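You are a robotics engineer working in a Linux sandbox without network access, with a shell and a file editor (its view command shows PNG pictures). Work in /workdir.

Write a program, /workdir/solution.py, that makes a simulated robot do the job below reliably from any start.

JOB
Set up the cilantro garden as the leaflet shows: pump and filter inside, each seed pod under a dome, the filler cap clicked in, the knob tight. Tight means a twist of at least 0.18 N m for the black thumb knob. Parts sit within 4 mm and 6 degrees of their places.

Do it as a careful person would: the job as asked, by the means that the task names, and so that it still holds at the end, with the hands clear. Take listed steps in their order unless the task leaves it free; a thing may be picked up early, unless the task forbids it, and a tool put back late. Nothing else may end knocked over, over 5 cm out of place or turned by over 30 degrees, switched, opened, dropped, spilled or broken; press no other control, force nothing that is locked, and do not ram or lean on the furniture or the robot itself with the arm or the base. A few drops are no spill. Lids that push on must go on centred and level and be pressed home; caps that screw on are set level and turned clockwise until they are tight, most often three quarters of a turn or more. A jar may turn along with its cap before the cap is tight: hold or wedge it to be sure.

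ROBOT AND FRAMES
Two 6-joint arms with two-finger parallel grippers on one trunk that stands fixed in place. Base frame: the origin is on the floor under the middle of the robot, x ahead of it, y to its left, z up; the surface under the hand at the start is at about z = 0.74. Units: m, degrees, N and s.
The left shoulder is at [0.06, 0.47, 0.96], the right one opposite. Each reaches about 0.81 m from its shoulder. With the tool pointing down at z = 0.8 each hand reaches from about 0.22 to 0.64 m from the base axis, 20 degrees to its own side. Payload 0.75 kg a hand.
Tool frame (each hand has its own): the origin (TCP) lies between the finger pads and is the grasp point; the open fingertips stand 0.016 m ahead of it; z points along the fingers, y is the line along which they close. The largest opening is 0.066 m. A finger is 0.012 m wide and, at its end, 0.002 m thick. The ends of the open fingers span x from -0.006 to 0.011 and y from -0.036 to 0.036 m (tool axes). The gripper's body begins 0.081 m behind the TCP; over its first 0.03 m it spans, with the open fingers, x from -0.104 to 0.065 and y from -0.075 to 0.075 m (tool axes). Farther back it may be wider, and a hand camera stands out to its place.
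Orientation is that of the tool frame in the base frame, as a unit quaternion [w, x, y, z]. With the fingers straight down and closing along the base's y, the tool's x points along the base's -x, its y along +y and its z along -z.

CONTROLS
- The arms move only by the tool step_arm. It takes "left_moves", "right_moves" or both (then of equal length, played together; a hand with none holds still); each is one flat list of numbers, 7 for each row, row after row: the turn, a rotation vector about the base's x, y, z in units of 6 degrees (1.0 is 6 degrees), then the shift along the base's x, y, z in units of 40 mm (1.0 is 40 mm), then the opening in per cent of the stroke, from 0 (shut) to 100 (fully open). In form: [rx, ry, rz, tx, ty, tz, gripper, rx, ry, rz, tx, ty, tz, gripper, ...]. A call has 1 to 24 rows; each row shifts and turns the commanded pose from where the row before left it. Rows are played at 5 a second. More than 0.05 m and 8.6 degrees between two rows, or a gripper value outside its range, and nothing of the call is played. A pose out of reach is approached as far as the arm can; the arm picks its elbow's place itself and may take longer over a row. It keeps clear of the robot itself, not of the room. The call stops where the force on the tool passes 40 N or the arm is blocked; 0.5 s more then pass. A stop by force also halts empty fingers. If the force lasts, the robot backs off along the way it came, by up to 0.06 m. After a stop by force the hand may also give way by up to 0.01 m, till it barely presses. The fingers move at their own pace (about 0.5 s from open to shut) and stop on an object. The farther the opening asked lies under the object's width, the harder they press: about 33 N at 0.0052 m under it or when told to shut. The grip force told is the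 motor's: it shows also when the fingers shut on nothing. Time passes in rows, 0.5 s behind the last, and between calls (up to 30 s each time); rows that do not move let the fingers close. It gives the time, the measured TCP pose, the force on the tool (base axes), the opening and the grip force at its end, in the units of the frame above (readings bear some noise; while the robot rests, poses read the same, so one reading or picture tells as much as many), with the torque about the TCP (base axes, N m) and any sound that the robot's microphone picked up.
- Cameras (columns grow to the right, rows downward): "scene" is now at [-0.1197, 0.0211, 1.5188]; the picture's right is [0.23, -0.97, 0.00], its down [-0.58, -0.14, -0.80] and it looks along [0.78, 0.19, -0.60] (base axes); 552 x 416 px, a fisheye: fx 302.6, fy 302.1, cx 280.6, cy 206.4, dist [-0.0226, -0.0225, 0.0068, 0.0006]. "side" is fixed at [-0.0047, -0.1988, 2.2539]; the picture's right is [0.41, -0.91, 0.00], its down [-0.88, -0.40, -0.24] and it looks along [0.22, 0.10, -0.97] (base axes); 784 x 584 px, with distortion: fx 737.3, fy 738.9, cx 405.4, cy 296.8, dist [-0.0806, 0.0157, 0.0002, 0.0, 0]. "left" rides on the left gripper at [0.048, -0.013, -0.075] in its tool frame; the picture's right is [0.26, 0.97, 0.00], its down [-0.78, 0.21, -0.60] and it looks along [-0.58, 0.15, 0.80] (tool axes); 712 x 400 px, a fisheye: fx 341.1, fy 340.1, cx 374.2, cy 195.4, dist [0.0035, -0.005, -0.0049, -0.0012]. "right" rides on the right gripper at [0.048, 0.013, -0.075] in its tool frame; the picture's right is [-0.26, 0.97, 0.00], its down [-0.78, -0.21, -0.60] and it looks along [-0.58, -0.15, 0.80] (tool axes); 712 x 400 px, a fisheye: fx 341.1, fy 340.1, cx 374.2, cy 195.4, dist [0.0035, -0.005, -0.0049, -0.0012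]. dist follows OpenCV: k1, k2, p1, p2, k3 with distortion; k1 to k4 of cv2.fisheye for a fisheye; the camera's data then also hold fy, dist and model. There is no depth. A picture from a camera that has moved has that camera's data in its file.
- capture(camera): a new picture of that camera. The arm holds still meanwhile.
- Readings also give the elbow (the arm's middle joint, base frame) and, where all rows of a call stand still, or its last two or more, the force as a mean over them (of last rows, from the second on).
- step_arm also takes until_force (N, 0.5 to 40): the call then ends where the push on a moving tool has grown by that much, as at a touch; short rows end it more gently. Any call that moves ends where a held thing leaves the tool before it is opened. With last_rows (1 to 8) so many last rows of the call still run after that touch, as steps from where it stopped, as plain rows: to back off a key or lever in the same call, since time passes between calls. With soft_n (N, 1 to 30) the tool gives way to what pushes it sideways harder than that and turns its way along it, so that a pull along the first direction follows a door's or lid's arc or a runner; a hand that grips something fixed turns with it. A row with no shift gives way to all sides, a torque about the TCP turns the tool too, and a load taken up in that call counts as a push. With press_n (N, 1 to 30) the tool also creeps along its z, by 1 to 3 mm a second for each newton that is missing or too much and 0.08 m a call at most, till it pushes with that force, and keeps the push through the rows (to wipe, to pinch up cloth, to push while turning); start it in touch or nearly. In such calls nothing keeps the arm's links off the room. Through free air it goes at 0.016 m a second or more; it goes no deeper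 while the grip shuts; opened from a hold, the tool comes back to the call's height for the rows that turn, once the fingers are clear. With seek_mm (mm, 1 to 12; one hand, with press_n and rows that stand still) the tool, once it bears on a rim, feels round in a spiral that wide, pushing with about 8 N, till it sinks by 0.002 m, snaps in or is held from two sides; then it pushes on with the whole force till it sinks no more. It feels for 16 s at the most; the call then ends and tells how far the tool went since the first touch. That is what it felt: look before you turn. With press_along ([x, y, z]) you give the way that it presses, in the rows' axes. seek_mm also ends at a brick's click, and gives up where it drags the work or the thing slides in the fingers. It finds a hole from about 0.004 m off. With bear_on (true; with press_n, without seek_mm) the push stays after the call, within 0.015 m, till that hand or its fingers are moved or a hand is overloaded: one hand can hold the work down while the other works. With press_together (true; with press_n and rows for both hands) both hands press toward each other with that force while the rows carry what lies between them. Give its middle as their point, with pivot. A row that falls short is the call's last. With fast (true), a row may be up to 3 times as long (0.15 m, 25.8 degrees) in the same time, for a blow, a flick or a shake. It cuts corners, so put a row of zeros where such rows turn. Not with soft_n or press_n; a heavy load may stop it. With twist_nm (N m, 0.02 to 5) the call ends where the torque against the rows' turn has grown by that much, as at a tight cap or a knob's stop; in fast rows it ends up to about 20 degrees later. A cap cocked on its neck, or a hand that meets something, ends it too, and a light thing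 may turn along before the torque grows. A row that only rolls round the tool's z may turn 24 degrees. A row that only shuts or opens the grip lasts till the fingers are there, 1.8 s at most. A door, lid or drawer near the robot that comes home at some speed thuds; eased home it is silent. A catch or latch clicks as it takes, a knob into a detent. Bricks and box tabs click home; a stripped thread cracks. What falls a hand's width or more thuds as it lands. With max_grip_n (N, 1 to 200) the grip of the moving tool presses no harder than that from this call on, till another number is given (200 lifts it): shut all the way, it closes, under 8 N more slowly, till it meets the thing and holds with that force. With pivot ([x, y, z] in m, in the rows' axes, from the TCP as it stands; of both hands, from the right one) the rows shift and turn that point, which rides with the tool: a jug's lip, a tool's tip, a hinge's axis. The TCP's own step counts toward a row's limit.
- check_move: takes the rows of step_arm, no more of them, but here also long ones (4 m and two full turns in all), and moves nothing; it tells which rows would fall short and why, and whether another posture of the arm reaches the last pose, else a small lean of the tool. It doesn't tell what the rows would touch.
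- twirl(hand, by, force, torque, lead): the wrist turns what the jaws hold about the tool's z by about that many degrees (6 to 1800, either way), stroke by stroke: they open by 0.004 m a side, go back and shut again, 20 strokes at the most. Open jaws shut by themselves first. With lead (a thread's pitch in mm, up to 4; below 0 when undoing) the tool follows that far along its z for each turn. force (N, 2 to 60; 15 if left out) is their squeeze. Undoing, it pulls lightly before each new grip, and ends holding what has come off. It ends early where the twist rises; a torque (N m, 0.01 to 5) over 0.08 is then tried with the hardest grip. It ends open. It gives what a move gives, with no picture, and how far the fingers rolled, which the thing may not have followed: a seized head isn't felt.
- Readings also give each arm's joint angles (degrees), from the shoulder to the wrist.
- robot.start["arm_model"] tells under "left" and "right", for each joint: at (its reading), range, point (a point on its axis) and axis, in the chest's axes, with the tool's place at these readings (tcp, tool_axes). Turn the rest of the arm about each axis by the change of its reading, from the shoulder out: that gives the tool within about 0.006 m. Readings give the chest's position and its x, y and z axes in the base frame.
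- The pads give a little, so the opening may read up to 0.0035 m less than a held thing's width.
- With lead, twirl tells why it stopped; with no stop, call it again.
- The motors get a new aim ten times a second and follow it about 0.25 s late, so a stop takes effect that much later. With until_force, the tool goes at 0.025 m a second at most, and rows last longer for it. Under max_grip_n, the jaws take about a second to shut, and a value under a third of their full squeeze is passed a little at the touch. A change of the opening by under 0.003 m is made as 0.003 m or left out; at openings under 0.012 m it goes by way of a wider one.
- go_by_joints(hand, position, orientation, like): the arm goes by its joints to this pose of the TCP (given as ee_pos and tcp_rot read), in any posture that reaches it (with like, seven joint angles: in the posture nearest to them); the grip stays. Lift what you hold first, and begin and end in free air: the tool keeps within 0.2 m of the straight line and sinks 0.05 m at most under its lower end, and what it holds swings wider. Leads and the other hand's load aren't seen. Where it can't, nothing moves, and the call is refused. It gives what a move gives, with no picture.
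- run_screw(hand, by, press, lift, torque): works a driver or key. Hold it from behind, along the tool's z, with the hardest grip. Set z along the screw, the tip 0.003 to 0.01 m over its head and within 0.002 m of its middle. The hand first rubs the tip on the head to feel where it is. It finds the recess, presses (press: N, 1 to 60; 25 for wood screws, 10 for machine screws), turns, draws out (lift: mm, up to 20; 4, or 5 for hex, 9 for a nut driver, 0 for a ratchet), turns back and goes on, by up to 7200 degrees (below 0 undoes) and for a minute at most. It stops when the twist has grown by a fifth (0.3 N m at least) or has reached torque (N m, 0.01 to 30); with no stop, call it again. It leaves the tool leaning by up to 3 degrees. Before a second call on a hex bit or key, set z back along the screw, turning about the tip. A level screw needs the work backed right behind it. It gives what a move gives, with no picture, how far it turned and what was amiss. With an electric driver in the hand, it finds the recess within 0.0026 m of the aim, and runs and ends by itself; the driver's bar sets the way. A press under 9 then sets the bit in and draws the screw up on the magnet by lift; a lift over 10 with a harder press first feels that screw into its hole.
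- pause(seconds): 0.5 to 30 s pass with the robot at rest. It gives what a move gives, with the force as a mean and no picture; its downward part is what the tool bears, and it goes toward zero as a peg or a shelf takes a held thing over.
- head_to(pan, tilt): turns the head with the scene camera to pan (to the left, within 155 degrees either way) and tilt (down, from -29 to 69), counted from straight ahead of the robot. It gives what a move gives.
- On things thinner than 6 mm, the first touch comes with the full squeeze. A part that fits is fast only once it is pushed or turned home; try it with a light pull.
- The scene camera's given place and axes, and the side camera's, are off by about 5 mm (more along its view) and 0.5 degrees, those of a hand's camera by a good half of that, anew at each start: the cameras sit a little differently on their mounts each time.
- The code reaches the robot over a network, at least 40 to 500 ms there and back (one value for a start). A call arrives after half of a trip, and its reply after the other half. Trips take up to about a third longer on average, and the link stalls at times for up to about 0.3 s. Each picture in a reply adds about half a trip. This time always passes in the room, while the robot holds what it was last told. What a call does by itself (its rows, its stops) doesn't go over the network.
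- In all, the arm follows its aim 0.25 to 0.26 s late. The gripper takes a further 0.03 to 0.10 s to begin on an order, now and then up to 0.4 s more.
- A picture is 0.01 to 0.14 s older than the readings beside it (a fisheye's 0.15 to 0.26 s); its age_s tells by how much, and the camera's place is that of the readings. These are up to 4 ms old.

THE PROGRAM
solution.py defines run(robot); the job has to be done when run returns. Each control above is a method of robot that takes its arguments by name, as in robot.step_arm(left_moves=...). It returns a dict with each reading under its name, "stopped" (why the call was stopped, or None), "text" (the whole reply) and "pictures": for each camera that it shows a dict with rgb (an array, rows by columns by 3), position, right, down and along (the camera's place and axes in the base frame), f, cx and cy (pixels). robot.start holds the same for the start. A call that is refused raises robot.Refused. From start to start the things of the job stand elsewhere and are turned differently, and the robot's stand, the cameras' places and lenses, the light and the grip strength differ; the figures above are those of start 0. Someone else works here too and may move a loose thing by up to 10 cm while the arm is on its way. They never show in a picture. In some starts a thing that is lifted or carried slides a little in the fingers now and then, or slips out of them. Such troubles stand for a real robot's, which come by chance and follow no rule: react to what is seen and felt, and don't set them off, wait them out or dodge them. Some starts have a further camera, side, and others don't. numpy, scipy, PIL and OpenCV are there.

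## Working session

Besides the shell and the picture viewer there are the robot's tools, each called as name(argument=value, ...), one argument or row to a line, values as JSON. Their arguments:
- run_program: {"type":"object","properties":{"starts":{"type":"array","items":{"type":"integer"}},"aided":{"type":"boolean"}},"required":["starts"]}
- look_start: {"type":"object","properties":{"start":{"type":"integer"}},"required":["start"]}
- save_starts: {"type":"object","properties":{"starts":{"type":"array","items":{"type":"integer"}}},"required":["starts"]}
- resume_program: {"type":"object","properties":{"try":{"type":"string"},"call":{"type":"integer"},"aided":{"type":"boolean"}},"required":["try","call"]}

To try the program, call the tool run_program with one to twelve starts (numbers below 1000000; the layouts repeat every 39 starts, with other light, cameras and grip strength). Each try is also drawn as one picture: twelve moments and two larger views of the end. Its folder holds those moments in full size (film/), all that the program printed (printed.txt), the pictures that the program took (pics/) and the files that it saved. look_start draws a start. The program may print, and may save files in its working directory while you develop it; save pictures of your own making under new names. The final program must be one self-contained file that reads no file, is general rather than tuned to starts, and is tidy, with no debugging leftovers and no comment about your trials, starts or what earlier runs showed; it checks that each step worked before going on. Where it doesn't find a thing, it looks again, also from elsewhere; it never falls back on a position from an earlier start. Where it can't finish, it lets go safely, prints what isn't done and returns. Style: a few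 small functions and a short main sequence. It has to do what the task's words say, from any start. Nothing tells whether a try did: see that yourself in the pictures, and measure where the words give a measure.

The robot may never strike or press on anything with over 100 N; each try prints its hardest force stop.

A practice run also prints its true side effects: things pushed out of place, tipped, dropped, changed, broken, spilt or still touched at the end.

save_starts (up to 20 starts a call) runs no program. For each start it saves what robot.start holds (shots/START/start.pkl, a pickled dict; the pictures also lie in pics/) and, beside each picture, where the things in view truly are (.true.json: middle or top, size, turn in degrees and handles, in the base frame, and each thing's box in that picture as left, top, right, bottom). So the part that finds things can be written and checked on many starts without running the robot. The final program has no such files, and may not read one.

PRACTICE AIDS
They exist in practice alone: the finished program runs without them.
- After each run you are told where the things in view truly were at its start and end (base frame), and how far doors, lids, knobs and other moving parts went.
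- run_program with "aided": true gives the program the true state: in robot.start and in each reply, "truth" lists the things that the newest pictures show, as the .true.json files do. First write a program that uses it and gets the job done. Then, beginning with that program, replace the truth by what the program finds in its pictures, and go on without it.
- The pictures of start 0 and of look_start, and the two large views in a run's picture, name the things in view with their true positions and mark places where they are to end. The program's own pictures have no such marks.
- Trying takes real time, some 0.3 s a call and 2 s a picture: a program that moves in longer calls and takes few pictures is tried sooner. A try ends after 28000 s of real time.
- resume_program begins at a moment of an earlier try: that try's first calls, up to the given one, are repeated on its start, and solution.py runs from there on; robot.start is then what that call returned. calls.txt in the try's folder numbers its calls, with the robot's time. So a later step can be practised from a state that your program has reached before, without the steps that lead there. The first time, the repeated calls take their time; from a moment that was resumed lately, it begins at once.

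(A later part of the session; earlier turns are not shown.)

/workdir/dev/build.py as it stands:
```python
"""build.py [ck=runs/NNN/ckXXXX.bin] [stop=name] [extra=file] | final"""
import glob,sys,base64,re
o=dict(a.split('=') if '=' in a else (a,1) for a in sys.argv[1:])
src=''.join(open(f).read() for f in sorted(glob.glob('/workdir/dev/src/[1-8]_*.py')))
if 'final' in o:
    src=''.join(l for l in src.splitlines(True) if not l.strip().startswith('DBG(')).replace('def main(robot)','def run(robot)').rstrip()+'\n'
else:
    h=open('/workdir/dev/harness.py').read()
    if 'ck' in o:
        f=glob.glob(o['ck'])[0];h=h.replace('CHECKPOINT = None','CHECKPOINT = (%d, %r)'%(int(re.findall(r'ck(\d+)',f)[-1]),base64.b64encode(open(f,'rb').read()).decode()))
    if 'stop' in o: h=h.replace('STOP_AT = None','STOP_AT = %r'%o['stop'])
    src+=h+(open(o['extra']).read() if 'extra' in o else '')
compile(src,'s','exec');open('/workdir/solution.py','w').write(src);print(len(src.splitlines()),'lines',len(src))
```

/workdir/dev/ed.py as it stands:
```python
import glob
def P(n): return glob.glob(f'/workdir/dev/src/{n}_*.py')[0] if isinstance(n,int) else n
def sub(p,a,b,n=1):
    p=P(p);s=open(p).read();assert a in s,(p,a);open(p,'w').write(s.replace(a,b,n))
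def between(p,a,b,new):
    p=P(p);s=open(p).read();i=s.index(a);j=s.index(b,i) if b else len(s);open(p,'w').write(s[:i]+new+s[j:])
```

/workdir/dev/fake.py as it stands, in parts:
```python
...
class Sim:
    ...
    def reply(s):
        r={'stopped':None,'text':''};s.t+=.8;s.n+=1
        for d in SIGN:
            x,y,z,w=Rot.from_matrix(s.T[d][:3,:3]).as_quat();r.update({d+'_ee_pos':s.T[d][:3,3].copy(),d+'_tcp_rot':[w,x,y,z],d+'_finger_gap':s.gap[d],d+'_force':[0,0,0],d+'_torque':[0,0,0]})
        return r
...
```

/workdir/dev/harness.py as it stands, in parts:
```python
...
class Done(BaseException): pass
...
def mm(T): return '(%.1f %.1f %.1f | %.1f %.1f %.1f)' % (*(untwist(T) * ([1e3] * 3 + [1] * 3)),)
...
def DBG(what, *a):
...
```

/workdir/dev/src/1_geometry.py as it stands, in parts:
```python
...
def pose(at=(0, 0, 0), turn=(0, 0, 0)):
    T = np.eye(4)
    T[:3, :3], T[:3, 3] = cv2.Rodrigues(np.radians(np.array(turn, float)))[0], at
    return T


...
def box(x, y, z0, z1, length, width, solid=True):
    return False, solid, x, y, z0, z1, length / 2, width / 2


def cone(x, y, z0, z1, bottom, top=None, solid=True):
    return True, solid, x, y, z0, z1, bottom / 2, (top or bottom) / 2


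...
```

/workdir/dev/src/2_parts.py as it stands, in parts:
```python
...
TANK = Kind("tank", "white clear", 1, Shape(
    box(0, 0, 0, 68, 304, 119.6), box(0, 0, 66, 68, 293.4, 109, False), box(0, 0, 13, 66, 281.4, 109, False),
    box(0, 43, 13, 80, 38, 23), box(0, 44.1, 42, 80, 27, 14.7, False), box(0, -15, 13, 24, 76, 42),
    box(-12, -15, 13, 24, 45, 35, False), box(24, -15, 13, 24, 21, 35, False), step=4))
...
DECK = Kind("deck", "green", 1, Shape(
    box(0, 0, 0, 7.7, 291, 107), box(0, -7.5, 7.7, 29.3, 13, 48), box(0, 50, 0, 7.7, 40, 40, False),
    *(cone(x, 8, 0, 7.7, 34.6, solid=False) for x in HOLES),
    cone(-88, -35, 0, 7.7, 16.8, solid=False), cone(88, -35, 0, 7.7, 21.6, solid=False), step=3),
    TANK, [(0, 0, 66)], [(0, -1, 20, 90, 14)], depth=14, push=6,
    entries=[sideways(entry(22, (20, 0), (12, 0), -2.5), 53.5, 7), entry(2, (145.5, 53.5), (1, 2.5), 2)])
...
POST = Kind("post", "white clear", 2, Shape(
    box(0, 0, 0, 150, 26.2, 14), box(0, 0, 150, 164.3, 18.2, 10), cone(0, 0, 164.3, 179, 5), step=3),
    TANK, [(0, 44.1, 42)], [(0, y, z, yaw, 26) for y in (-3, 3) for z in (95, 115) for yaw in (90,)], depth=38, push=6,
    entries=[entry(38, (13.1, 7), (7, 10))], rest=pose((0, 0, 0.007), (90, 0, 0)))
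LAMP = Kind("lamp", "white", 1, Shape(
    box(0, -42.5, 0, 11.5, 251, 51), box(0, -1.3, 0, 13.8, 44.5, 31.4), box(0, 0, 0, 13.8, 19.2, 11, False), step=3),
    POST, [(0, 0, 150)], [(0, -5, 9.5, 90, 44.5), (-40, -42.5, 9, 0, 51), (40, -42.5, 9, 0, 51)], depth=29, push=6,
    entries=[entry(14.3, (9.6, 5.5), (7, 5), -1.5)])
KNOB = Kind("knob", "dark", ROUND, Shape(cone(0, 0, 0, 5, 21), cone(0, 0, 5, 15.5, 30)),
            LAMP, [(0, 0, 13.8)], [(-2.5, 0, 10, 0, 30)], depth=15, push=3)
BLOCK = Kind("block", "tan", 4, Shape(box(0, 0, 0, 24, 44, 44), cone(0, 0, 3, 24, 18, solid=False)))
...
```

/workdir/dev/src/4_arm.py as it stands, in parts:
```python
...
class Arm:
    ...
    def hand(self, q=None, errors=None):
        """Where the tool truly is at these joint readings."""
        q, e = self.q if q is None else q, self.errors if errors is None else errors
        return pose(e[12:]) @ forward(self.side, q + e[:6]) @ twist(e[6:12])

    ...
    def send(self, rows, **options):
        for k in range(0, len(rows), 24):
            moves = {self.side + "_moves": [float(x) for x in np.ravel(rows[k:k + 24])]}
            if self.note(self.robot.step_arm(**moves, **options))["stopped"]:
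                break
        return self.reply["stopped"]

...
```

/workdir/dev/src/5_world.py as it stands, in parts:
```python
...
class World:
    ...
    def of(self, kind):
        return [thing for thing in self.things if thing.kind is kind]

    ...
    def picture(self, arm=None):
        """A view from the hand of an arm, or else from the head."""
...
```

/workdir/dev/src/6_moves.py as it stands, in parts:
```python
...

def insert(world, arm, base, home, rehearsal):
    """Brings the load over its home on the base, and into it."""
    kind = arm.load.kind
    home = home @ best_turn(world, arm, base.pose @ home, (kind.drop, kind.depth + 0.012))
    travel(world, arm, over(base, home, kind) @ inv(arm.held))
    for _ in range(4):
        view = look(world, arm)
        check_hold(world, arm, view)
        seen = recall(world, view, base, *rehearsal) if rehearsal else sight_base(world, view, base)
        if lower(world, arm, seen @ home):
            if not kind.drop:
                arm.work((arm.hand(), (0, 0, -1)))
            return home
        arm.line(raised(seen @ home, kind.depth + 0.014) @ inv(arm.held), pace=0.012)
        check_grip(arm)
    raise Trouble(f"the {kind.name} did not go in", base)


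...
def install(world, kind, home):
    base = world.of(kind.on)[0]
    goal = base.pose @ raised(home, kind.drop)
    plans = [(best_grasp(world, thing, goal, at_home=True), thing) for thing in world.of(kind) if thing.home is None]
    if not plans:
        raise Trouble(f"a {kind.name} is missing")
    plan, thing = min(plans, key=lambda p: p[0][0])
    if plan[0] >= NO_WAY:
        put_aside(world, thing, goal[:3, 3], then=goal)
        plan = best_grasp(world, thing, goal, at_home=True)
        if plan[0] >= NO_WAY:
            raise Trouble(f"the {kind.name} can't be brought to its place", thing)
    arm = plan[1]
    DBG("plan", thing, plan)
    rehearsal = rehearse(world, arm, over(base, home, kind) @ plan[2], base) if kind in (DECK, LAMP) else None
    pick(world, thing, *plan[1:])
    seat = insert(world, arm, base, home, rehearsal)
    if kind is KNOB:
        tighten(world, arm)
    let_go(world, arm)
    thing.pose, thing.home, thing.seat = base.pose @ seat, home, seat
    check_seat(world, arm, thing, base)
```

View /workdir/tmp/m.png

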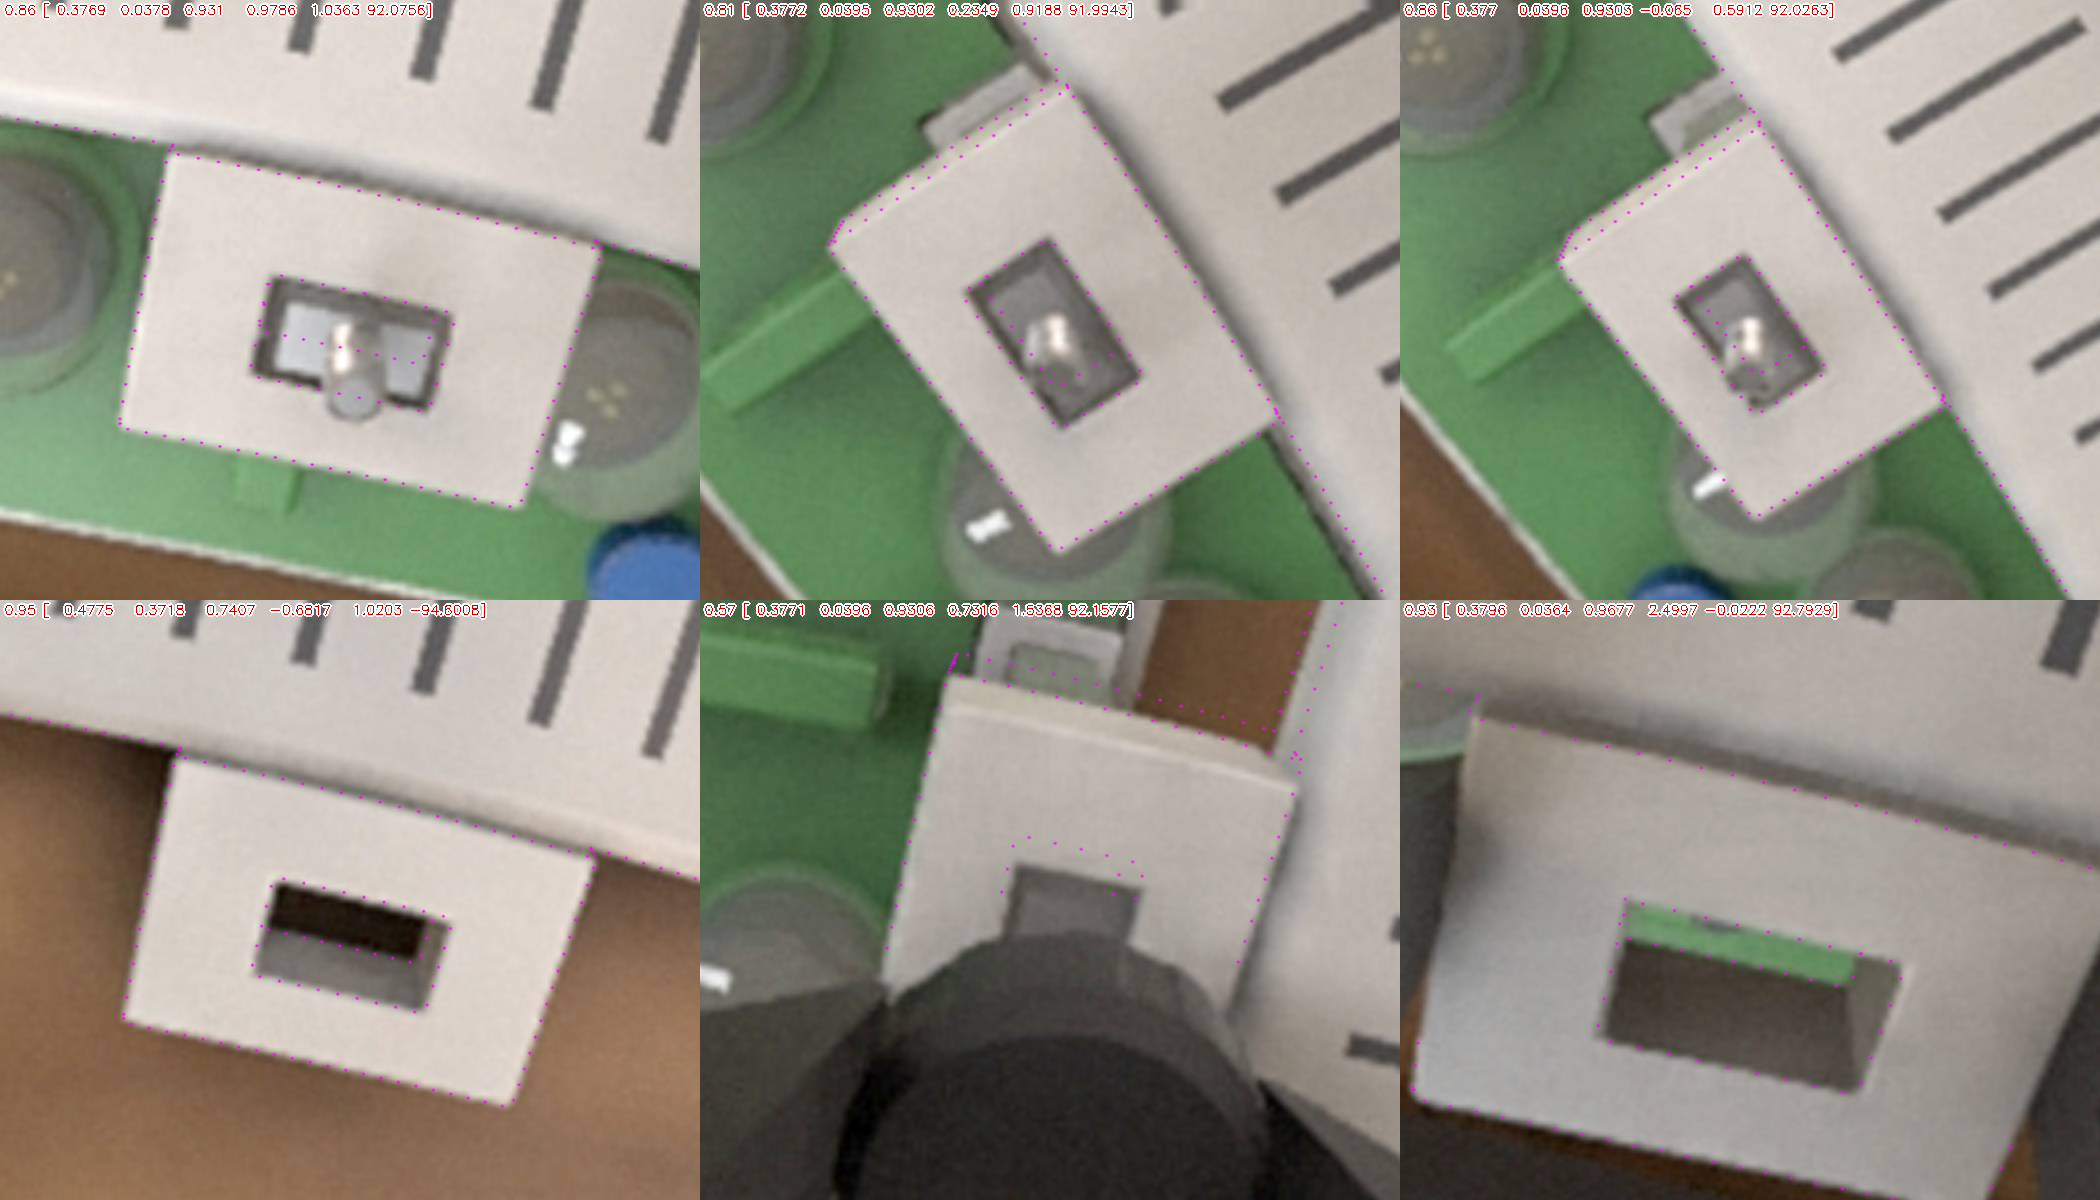

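```bash
cd /workdir/dev; . ~/.env; cat > e.py <<'E'
from ed import *
sub(2,'box(0, -42.5, 0, 11.5, 251, 51), box(0, -1.3, 0, 13.8, 44.5, 31.4), box(0, 0, 0, 13.8, 19.2, 11, False), step=3),','box(0, -41.5, 0, 11, 250, 51), box(0, -0.85, 0, 14.5, 44, 30.3), box(0, 0, 0, 14.5, 19.1, 11.2, False), step=2.5),')
sub(2,'[(0, -5, 9.5, 90, 44.5), (-40, -42.5, 9, 0, 51), (40, -42.5, 9, 0, 51)]','[(0, -5, 9.5, 90, 44), (-40, -41.5, 9, 0, 51), (40, -41.5, 9, 0, 51)]')
sub(2,'LAMP, [(0, 0, 13.8)]','LAMP, [(0, 0, 14.5)]')
sub(2,'box(0, 0, 150, 164.3, 18.2, 10), cone(0, 0, 164.3, 179, 5)','box(0, 0, 150, 163.5, 18.2, 10), cone(0, 0, 163.5, 179, 5.5)')
sub(6,'if kind in (DECK, LAMP) else None','if kind in (DECK, LAMP, KNOB) else None')
sub(6,'''    seat = insert(world''','''    insert(world''')
sub(6,'''base.pose @ seat, home, seat''','''base.pose @ home, home, home''')
sub(6,'''            return home
''','''            return
''')
E
python e.py; cat > x.py <<'E'

_finish=finish
def finish(world):
    post=world.of(POST)[0];post.seat=post.home;post.pose=world.of(TANK)[0].pose@post.home
    _finish(world)
def tighten(world, arm):
    def st(tag): DBG(tag, mm(inv(world.of(LAMP)[0].pose@KNOB.homes[0])@arm.hand()@arm.held), 'gap %.1f'%(arm.gap*1e3), arm.force, arm.reply[arm.side+'_torque'], arm.q[5].round(), arm.reply['stopped'])
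    st('start');world.picture(arm)
    arm.push=None
    arm.send([[0]*6+[0]]*3, press_n=5, seek_mm=4);st('seek');print(arm.reply['text'][-500:]);world.picture(arm)
    for k in range(4):
        z=arm.hand()[:3,2]
        if arm.q[5]>110: break
        arm.send([[*(z*2),0,0,0,0]]*4, press_n=4);st('turn')
    world.picture(arm)
    raise Done()
E
python build.py ck=../runs/021_start9/ck0598.bin extra=x.py
```

```text
1636 lines 513558
```

resume_program(
  try="021_start9",
  call=598,
  aided=true,
)

```text
start 9: the program ran to its end; ended at 1116 s after 46 calls; force stops 0; side effects: none; picture: runs/022_start9/film.png
truly, at the start (base frame, m): garden tank middle [0.427, 0.03, 0.78], turned -90.0 degrees; water pump middle [0.633, 0.193, 0.762], turned -51.0 degrees; blue filter middle [0.228, 0.486, 0.759], turned 164.0 degrees; green deck middle [0.249, 0.027, 0.755], turned -95.0 degrees; net basket middle [0.453, -0.238, 0.762], turned -133.0 degrees; cilantro seed pod middle [0.388, -0.378, 0.764], turned -36.0 degrees; clear dome middle [0.569, -0.04, 0.759], turned -158.0 degrees; net basket middle [0.544, -0.423, 0.762], turned -66.0 degrees; cilantro seed pod middle [0.472, -0.161, 0.764], turned -2.0 degrees; clear dome middle [0.265, -0.349, 0.759], turned 147.0 degrees; net basket middle [0.49, -0.345, 0.762], turned -137.0 degrees; cilantro seed pod middle [0.55, -0.131, 0.764], turned 22.0 degrees; clear dome middle [0.373, -0.231, 0.759], turned -66.0 degrees; net basket middle [0.39, -0.505, 0.762], turned 77.0 degrees; cilantro seed pod middle [0.412, -0.154, 0.764], turned -168.0 degrees; clear dome middle [0.291, -0.223, 0.759], turned -69.0 degrees
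truly, at the end (base frame, m): garden tank middle [0.327, 0.035, 0.78], turned -88.0 degrees; green deck middle [0.326, 0.035, 0.821], turned -88.0 degrees; net basket middle [0.337, -0.025, 0.802], turned -101.0 degrees; cilantro seed pod middle [0.339, -0.081, 0.808], turned -4.0 degrees; clear dome middle [0.333, 0.095, 0.833], turned -140.0 degrees; net basket middle [0.33, 0.151, 0.802], turned 45.0 degrees; cilantro seed pod middle [0.329, 0.151, 0.808], turned -54.0 degrees; clear dome middle [0.338, -0.025, 0.833], turned 90.0 degrees; net basket middle [0.34, -0.08, 0.802], turned -103.0 degrees; cilantro seed pod middle [0.332, 0.094, 0.808], turned 55.0 degrees; clear dome middle [0.34, -0.08, 0.833], turned -51.0 degrees; net basket middle [0.332, 0.094, 0.802], turned -103.0 degrees; cilantro seed pod middle [0.337, -0.025, 0.808], turned -150.0 degrees; clear dome middle [0.331, 0.151, 0.833], turned -130.0 degrees; level stick middle [0.289, 0.122, 0.802], turned 100.0 degrees; lamp post middle [0.378, 0.34, 0.747], turned 2.0 degrees
```

```bash
cd /workdir/runs/022_start9; cat log.txt; cat calls.txt | tail -50 | cut -c1-100; tail -3 ../021_start9/calls.txt | cut -c1-100
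```

```text
 598     0 step    ===== lamp cpu 0
 598     0 plan    lamp <480 372 740 y-95 l0> cost 1.8 ('left', '<478 372 760 y175 l180>', 0.044)
 602  1044 locate  post share 0.35 [-2.0 -5.4 -0.4 | 0.1 -1.5 -0.3]
 605  1051 locate  lamp share 0.90 [-1.8 -0.2 0.8 | 0.3 0.1 0.1]
 610  1057 grip    lamp left gap 43.5 grip 33.0 [-0.2 0.7 -1.2 | 0.2 0.2 0.3]
 611  1058 route   rise 0.22 bow 0.00 clear 0.028 beyond 0
 614  1064 hold    lamp share 0.98 [-0.3 0.3 -0.1 | -0.1 1.0 0.4]
 615  1064 locate  tank share 0.76 [1.1 0.2 0.4 | 0.0 0.0 -0.0]
 615  1064 locate  post share 0.00 [-2.1 -5.4 -0.4 | 0.1 -1.5 -0.3]
 615  1064 recall  [0.0 0.0 0.0 | -0.0 -0.0 0.0]
 618  1069 over    lamp to home (1.4 2.1 19.8 | -4.9 7.0 0.1) to aim (-0.3 0.4 0.8 | 0.1 -0.0 0.1) gap 43.5 F [-3.7  5.  -2.6] 
 619  1072 in      lamp to home (-1.5 -1.9 5.0 | -0.4 0.3 -0.2) to aim (-1.5 -1.9 -3.3 | -0.4 0.3 -0.2) gap 43.5 F [ 4.6 -5.5 -0.7] 
 620  1074 in      lamp to home (-2.7 -2.0 -1.7 | -0.0 0.4 -0.3) to aim (-2.7 -2.0 -1.7 | -0.0 0.4 -0.3) gap 43.5 F [ 1.58 -1.8  -1.09] 
 626  1081 locate  lamp share 0.34 [-8.2 2.8 0.4 | 3.7 0.8 1.3]
 626  1081 locate  post share 0.08 [0.5 -0.4 0.0 | 0.0 0.0 -0.0]
 629  1084 locate  lamp share 0.13 [0.5 -0.9 -2.1 | -1.4 1.0 -0.9]
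 629  1084 locate  post share 0.11 [-0.2 0.0 -0.0 | -0.0 0.0 -0.0]
Trouble: the lamp does not sit in its place
 632  1089 locate  deck share 0.53 [-1.2 -0.6 -0.1 | -0.0 -0.0 0.8]
 641  1105 found   lamp <697 -161 740 y-93 l0> 0.14
 641  1105 map     22 things
Trouble: there is no way to move the lamp
 643  1112 locate  deck share 0.53 [-0.7 -0.9 -0.1 | -0.0 -0.0 0.6]
 643  1112 map     22 things
Trouble: there is no way to move the lamp
 644  1112 locate  deck share 0.53 [1.6 -0.1 -0.1 | -0.0 -0.0 0.6]
 644  1112 map     22 things
Trouble: there is no way to move the lamp
Traceback (most recent call last):
  File "solution.py", line 1614, in run
    SPY.n, WORLD = CHECKPOINT[0], loads(base64.b64decode(CHECKPOINT[1])); finish(WORLD)
                                                                          ~~~~~~^^^^^^^
  File "solution.py", line 1625, in finish
    _finish(world)
    ~~~~~~~^^^^^^^
  File "solution.py", line 1512, in finish
    attempt(world, put_in, kind, home)
    ~~~~~~~^^^^^^^^^^^^^^^^^^^^^^^^^^^
  File "solution.py", line 1504, in attempt
    raise trouble
  File "solution.py", line 1500, in attempt
    return step(world, *arguments)
  File "solution.py", line 1520, in put_in
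    install(world, kind, home)
    ~~~~~~~^^^^^^^^^^^^^^^^^^^
  File "solution.py", line 1269, in install
    put_aside(world, thing, goal[:3, 3], then=goal)
    ~~~~~~~~~^^^^^^^^^^^^^^^^^^^^^^^^^^^^^^^^^^^^^^
  File "solution.py", line 1144, in put_aside
    raise Trouble(f"there is no way to move the {thing.kind.name}")
<run_path>.Trouble: there is no way to move the lamp

END call 644 clock 1112 real time 136 cpu 19
595 1032.0 s step_arm
596 1033.0 s step_arm
597 1034.1 s pause
598 1034.2 s capture
599 1040.2 s step_arm
600 1042.4 s step_arm
601 1043.5 s pause
602 1043.6 s capture
603 1049.5 s step_arm
604 1050.6 s pause
605 1050.7 s capture
606 1052.3 s step_arm
607 1053.2 s step_arm
608 1054.6 s step_arm
609 1055.4 s step_arm
610 1056.9 s step_arm
611 1058.2 s step_arm
612 1063.4 s step_arm
613 1064.5 s pause
614 1064.6 s capture
615 1065.2 s capture
616 1067.0 s step_arm
617 1068.1 s step_arm
618 1069.0 s step_arm
619 1072.0 s step_arm
620 1074.3 s step_arm
621 1075.7 s step_arm
622 1076.7 s step_arm
623 1078.5 s step_arm
624 1080.0 s step_arm
625 1081.1 s pause
626 1081.2 s capture
627 1083.1 s step_arm
628 1084.2 s pause
629 1084.3 s capture
630 1085.9 s step_arm
631 1089.1 s step_arm
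632 1089.2 s capture
633 1095.2 s step_arm
634 1096.4 s pause
635 1096.5 s capture
636 1099.1 s step_arm
637 1100.2 s pause
638 1100.3 s capture
639 1104.2 s step_arm
640 1105.3 s pause
641 1105.5 s capture
642 1112.3 s step_arm
643 1112.4 s capture
644 1116.2 s capture
663 1196.2 s step_arm
664 1196.3 s capture
665 1222.2 s capture
```

View /workdir/runs/022_start9/film.png

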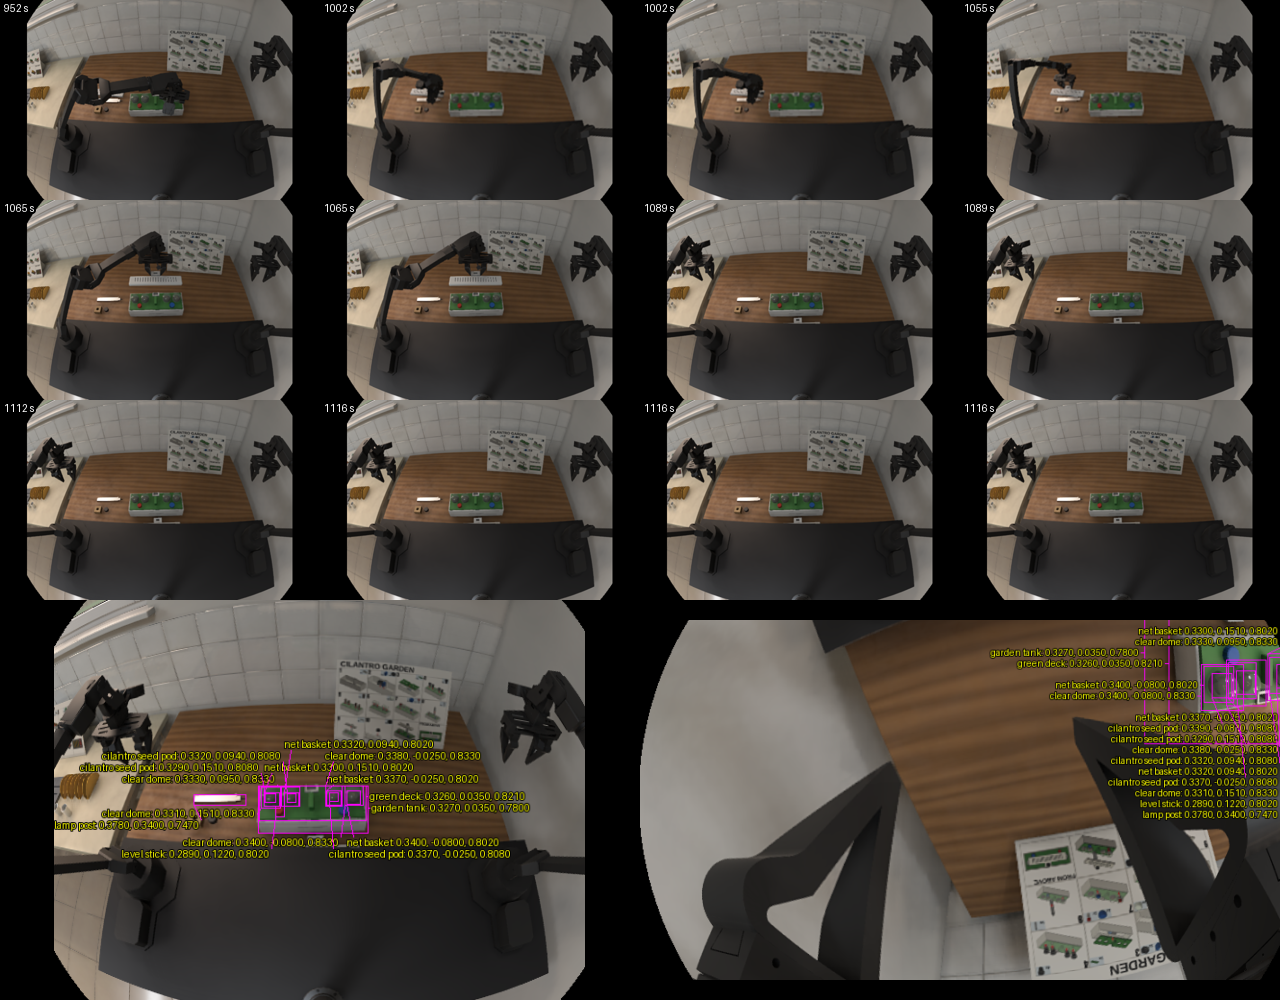

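```bash
cd /workdir/dev; . ~/.env; python sh.py 021_start9 558 588 598 601 022_start9:602 s=2.2 k=2 c=1000x700 raw=1; grep -E "hold +post|grip +post" ../runs/019_start9/log.txt; grep -A1 -E "^(562|563|583|584) " ../runs/021_start9/spy.txt | cut -c1-400
```

```text
 563   971 grip    post left gap 25.0 grip 32.5 [0.3 0.7 -0.3 | 0.2 -0.1 0.2]
 568   986 hold    post share 0.82 [0.1 0.0 -0.1 | -0.1 0.0 0.1]
 579  1003 hold    post share 0.73 [-1.3 -0.1 -0.1 | -0.0 0.8 0.2]
 590  1020 hold    post share 0.89 [-2.1 0.4 -1.5 | 0.2 1.2 0.6]
 601  1036 hold    post share 0.92 [0.6 -1.0 -0.1 | -0.6 -0.4 -0.0]
 613  1062 hold    post share 0.90 [-0.6 4.3 -9.0 | -2.9 0.5 0.2]
 627  1084 grip    post left gap 25.0 grip 32.9 [-0.6 -0.2 1.4 | -0.1 0.3 -0.1]
 632  1094 hold    post share 0.87 [1.4 0.1 -0.3 | -0.0 -0.1 -0.1]
 637  1106 hold    post share 0.88 [-0.2 0.1 1.0 | 0.3 -0.1 0.1]
 651  1122 grip    post left gap 25.0 grip 33.2 [1.1 0.7 0.2 | 0.2 0.0 0.2]
 671  1160 grip    post left gap 13.0 grip 33.0 [1.0 0.1 -0.7 | 0.1 0.1 -0.1]
562 970.0 real 1.6 step_arm {'left_moves': 1, 'max_grip_n': 200}
    clock: 970.0 | left_ee_pos: [0.3672, 0.3334, 0.7612] | left_tcp_rot: [-0.173, 0.696, -0.671, -0.186] | left_force: [-0.9, 0.0, 2.6] | left_mean force: [-1.5, 0.39, 1.65] | left_torque: [0.07, 0.09, 0.04] | left_finger_gap: 0.025 | left_grip_force: 33.5 | left_joint angles: [36.9, 33.3, 0.0, 110.7, -26.1, 58.6, 147.2] | right_ee_pos: [0.2433, -0.4162, 1.115] | right_tcp_rot: [-0.031, 0.014, 0.9
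563 971.9 real 2.9 step_arm {'left_moves': 3}
    clock: 971.9 | left_ee_pos: [0.3667, 0.3331, 0.7909] | left_tcp_rot: [-0.171, 0.699, -0.669, -0.187] | left_force: [-0.3, -0.3, -0.1] | left_torque: [0.04, 0.03, 0.03] | left_finger_gap: 0.0 | left_grip_force: 25.3 | left_joint angles: [36.9, 28.9, 0.0, 110.8, -24.8, 62.6, 145.2] | right_ee_pos: [0.2433, -0.4162, 1.115] | right_tcp_rot: [-0.031, 0.014, 0.999, -0.004] | right_force: [-1.1, 0.4,
--
583 1004.5 real 1.5 step_arm {'left_moves': 1, 'max_grip_n': 200}
    clock: 1004.5 | left_ee_pos: [0.3601, 0.3285, 0.7622] | left_tcp_rot: [-0.175, 0.691, -0.675, -0.188] | left_force: [-0.6, 1.0, -0.3] | left_mean force: [-1.56, 1.42, 0.91] | left_torque: [0.06, 0.05, 0.01] | left_finger_gap: 0.025 | left_grip_force: 32.9 | left_joint angles: [38.3, 33.0, 0.0, 111.3, -25.9, 59.0, 147.6] | right_ee_pos: [0.2432, -0.4163, 1.1151] | right_tcp_rot: [-0.031, 0.015,
584 1005.8 real 1.9 step_arm {'left_moves': 3}
    clock: 1005.8 | left_ee_pos: [0.3599, 0.3273, 0.792] | left_tcp_rot: [-0.173, 0.692, -0.675, -0.187] | left_force: [1.8, -1.7, -2.5] | left_torque: [-0.01, -0.05, -0.02] | left_finger_gap: 0.025 | left_grip_force: 33.3 | left_joint angles: [38.3, 28.5, 0.0, 111.4, -24.6, 62.8, 145.4] | right_ee_pos: [0.2432, -0.4163, 1.1151] | right_tcp_rot: [-0.031, 0.015, 0.999, -0.004] | right_force: [-0.2,
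```

View /workdir/tmp/m.png

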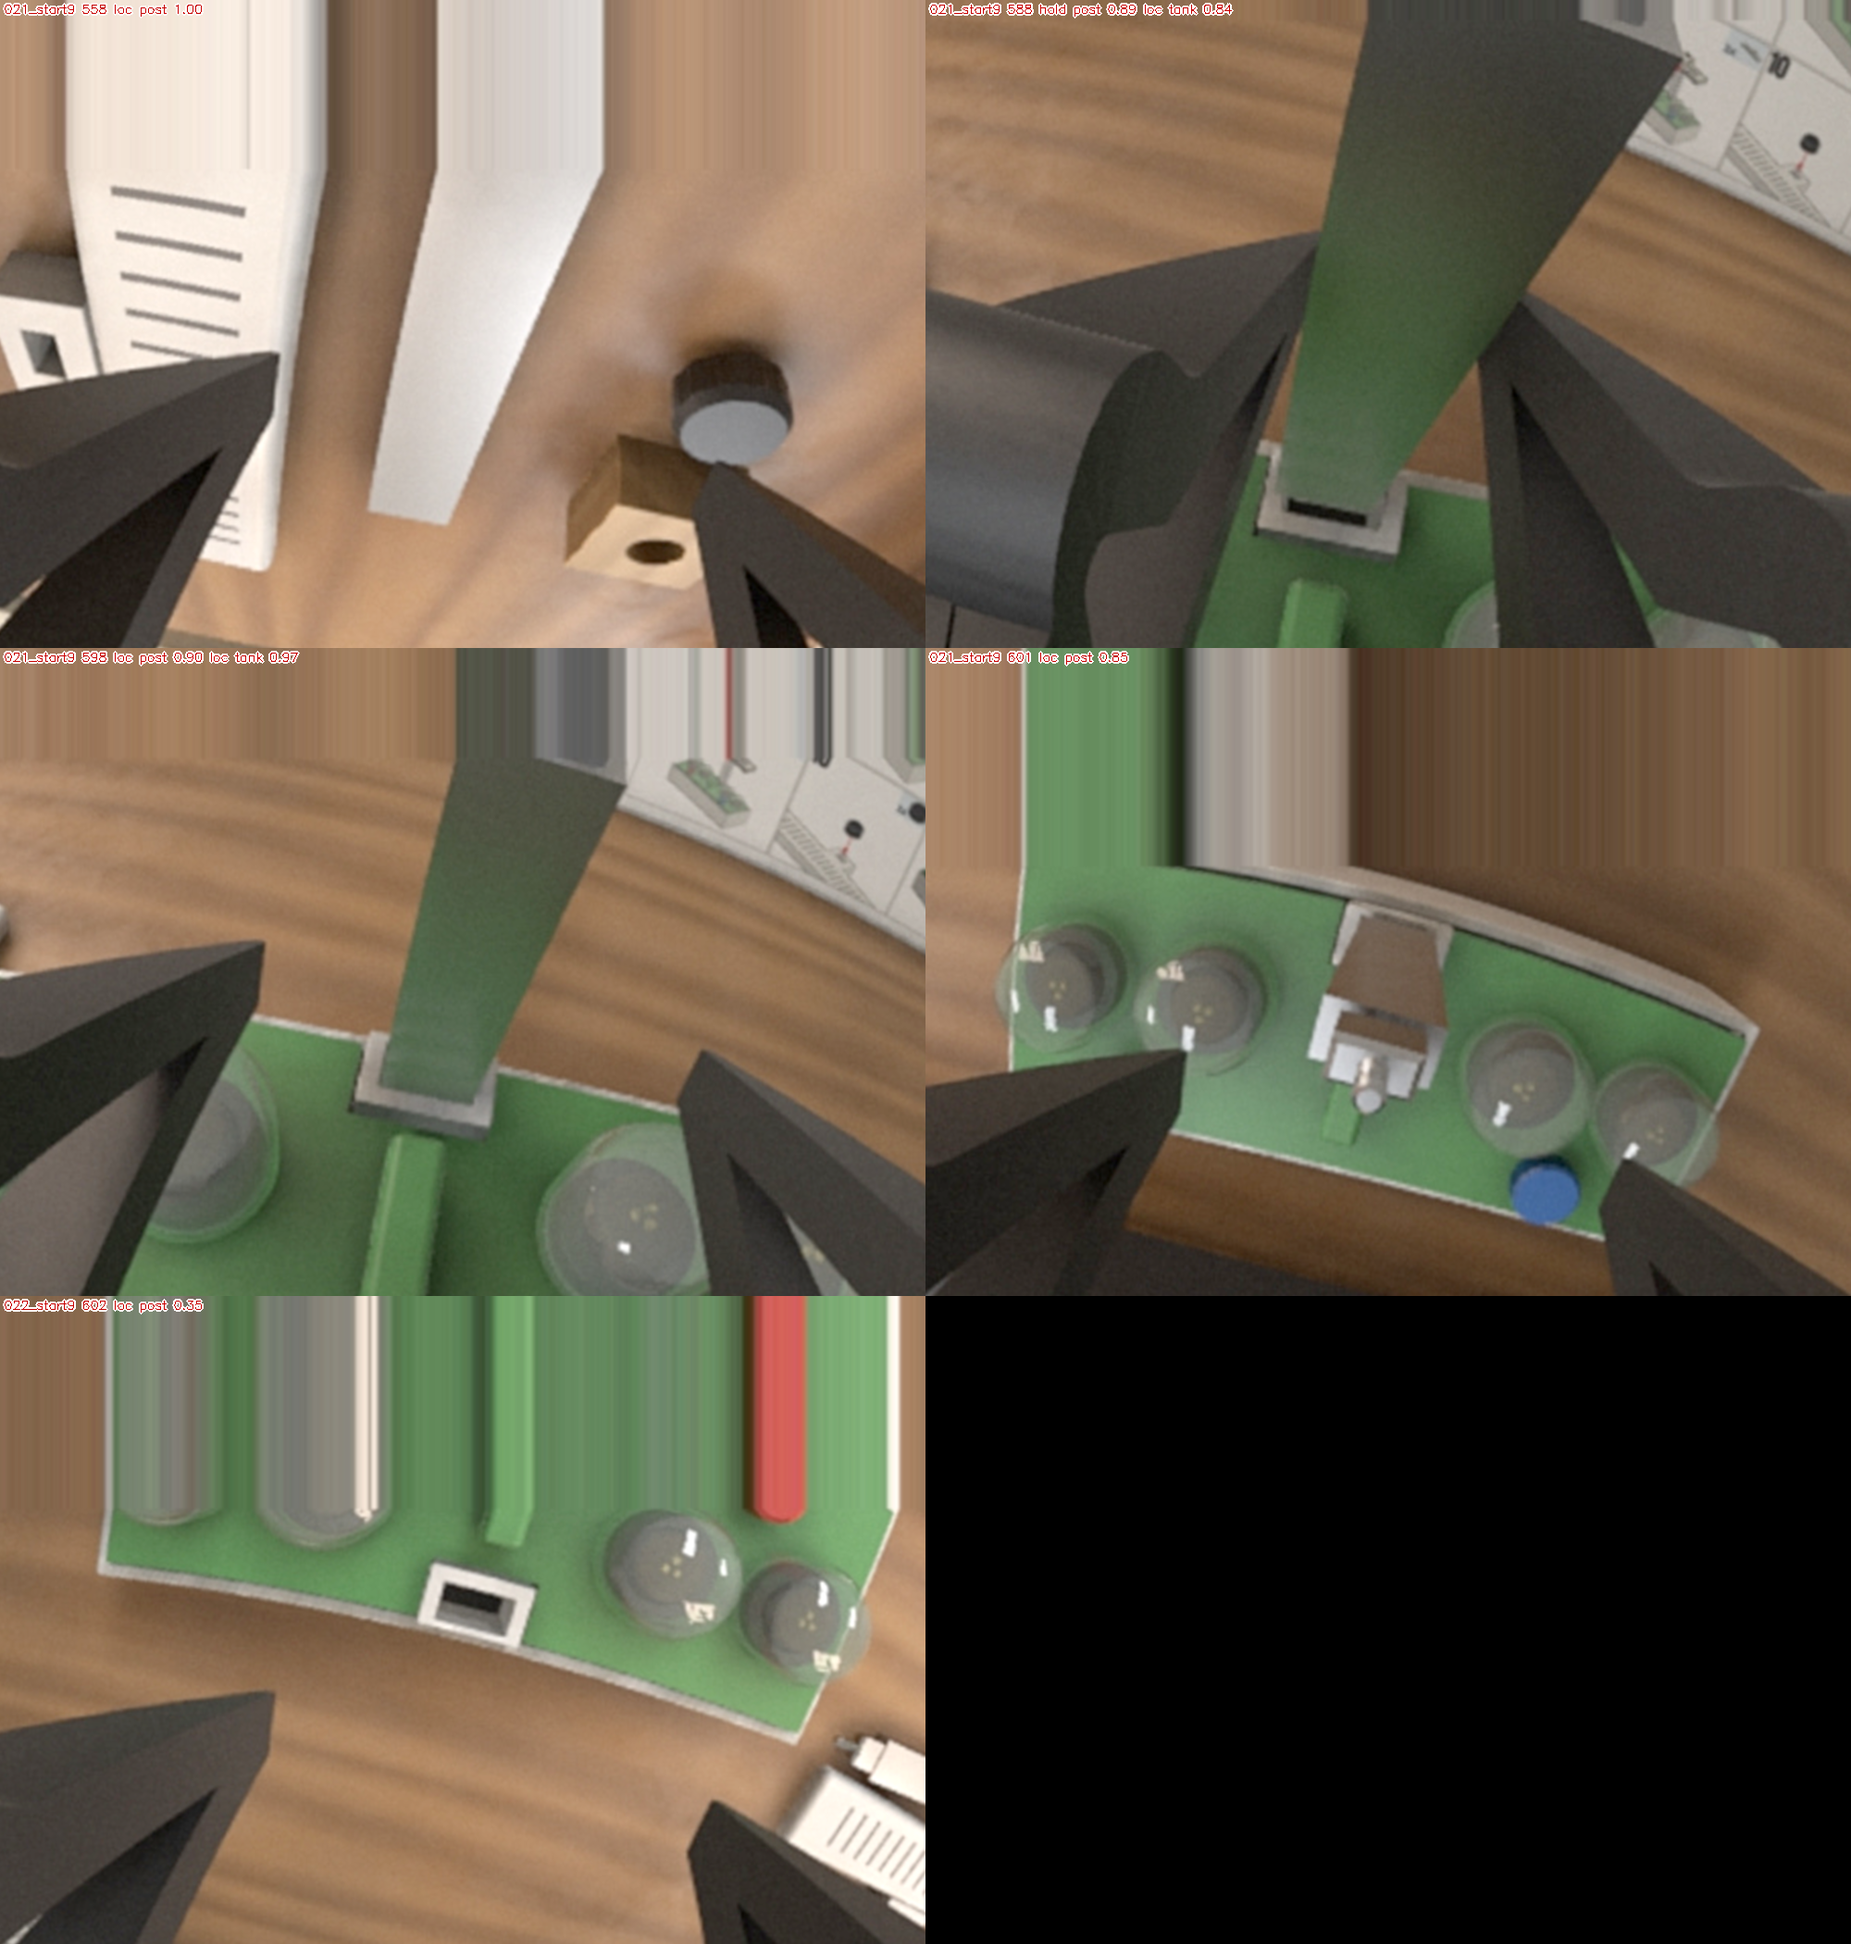

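```bash
cd /workdir/dev; . ~/.env; cat > e.py <<'E'
from ed import *
sub(2,'[(0, y, z, yaw, 26) for y in (-3, 3) for z in (95, 115) for yaw in (90,)]','[(0, y, z, 90, 26) for y in (-1.5, 1.5) for z in (90, 110)]')
E
python e.py; sed -i '/^_finish=finish/,/_finish(world)$/d' x.py; cat x.py | head -5; python build.py ck=../runs/019_start9/ck0554.bin extra=x.py
```

```text
def tighten(world, arm):
    def st(tag): DBG(tag, mm(inv(world.of(LAMP)[0].pose@KNOB.homes[0])@arm.hand()@arm.held), 'gap %.1f'%(arm.gap*1e3), arm.force, arm.reply[arm.side+'_torque'], arm.q[5].round(), arm.reply['stopped'])
    st('start');world.picture(arm)
    arm.push=None
1632 lines 492873
```

resume_program(
  try="019_start9",
  call=554,
  aided=true,
)

```text
start 9: the program ran to its end; ended at 1134 s after 94 calls; force stops 0; side effects: herb knob is still touched; picture: runs/023_start9/film.png
truly, at the start (base frame, m): garden tank middle [0.427, 0.03, 0.78], turned -90.0 degrees; water pump middle [0.633, 0.193, 0.762], turned -51.0 degrees; blue filter middle [0.228, 0.486, 0.759], turned 164.0 degrees; green deck middle [0.249, 0.027, 0.755], turned -95.0 degrees; net basket middle [0.453, -0.238, 0.762], turned -133.0 degrees; cilantro seed pod middle [0.388, -0.378, 0.764], turned -36.0 degrees; clear dome middle [0.569, -0.04, 0.759], turned -158.0 degrees; net basket middle [0.544, -0.423, 0.762], turned -66.0 degrees; cilantro seed pod middle [0.472, -0.161, 0.764], turned -2.0 degrees; clear dome middle [0.265, -0.349, 0.759], turned 147.0 degrees; net basket middle [0.49, -0.345, 0.762], turned -137.0 degrees; cilantro seed pod middle [0.55, -0.131, 0.764], turned 22.0 degrees; clear dome middle [0.373, -0.231, 0.759], turned -66.0 degrees; net basket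 middle [0.39, -0.505, 0.762], turned 77.0 degrees; cilantro seed pod middle [0.412, -0.154, 0.764], turned -168.0 degrees; clear dome middle [0.291, -0.223, 0.759], turned -69.0 degrees
truly, at the end (base frame, m): garden tank middle [0.327, 0.035, 0.78], turned -88.0 degrees; green deck middle [0.326, 0.035, 0.821], turned -88.0 degrees; net basket middle [0.337, -0.025, 0.802], turned -101.0 degrees; cilantro seed pod middle [0.339, -0.081, 0.808], turned -4.0 degrees; clear dome middle [0.333, 0.095, 0.833], turned -140.0 degrees; net basket middle [0.329, 0.151, 0.802], turned 45.0 degrees; cilantro seed pod middle [0.328, 0.151, 0.808], turned -54.0 degrees; clear dome middle [0.337, -0.025, 0.833], turned 90.0 degrees; net basket middle [0.339, -0.08, 0.802], turned -103.0 degrees; cilantro seed pod middle [0.331, 0.094, 0.808], turned 55.0 degrees; clear dome middle [0.339, -0.081, 0.833], turned -51.0 degrees; net basket middle [0.332, 0.094, 0.802], turned -103.0 degrees; cilantro seed pod middle [0.337, -0.025, 0.808], turned -150.0 degrees; clear dome middle [0.328, 0.151, 0.833], turned -128.0 degrees; level stick middle [0.288, 0.122, 0.802], turned 99.0 degrees; lamp post middle [0.372, 0.035, 0.87], turned 92.0 degrees
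```

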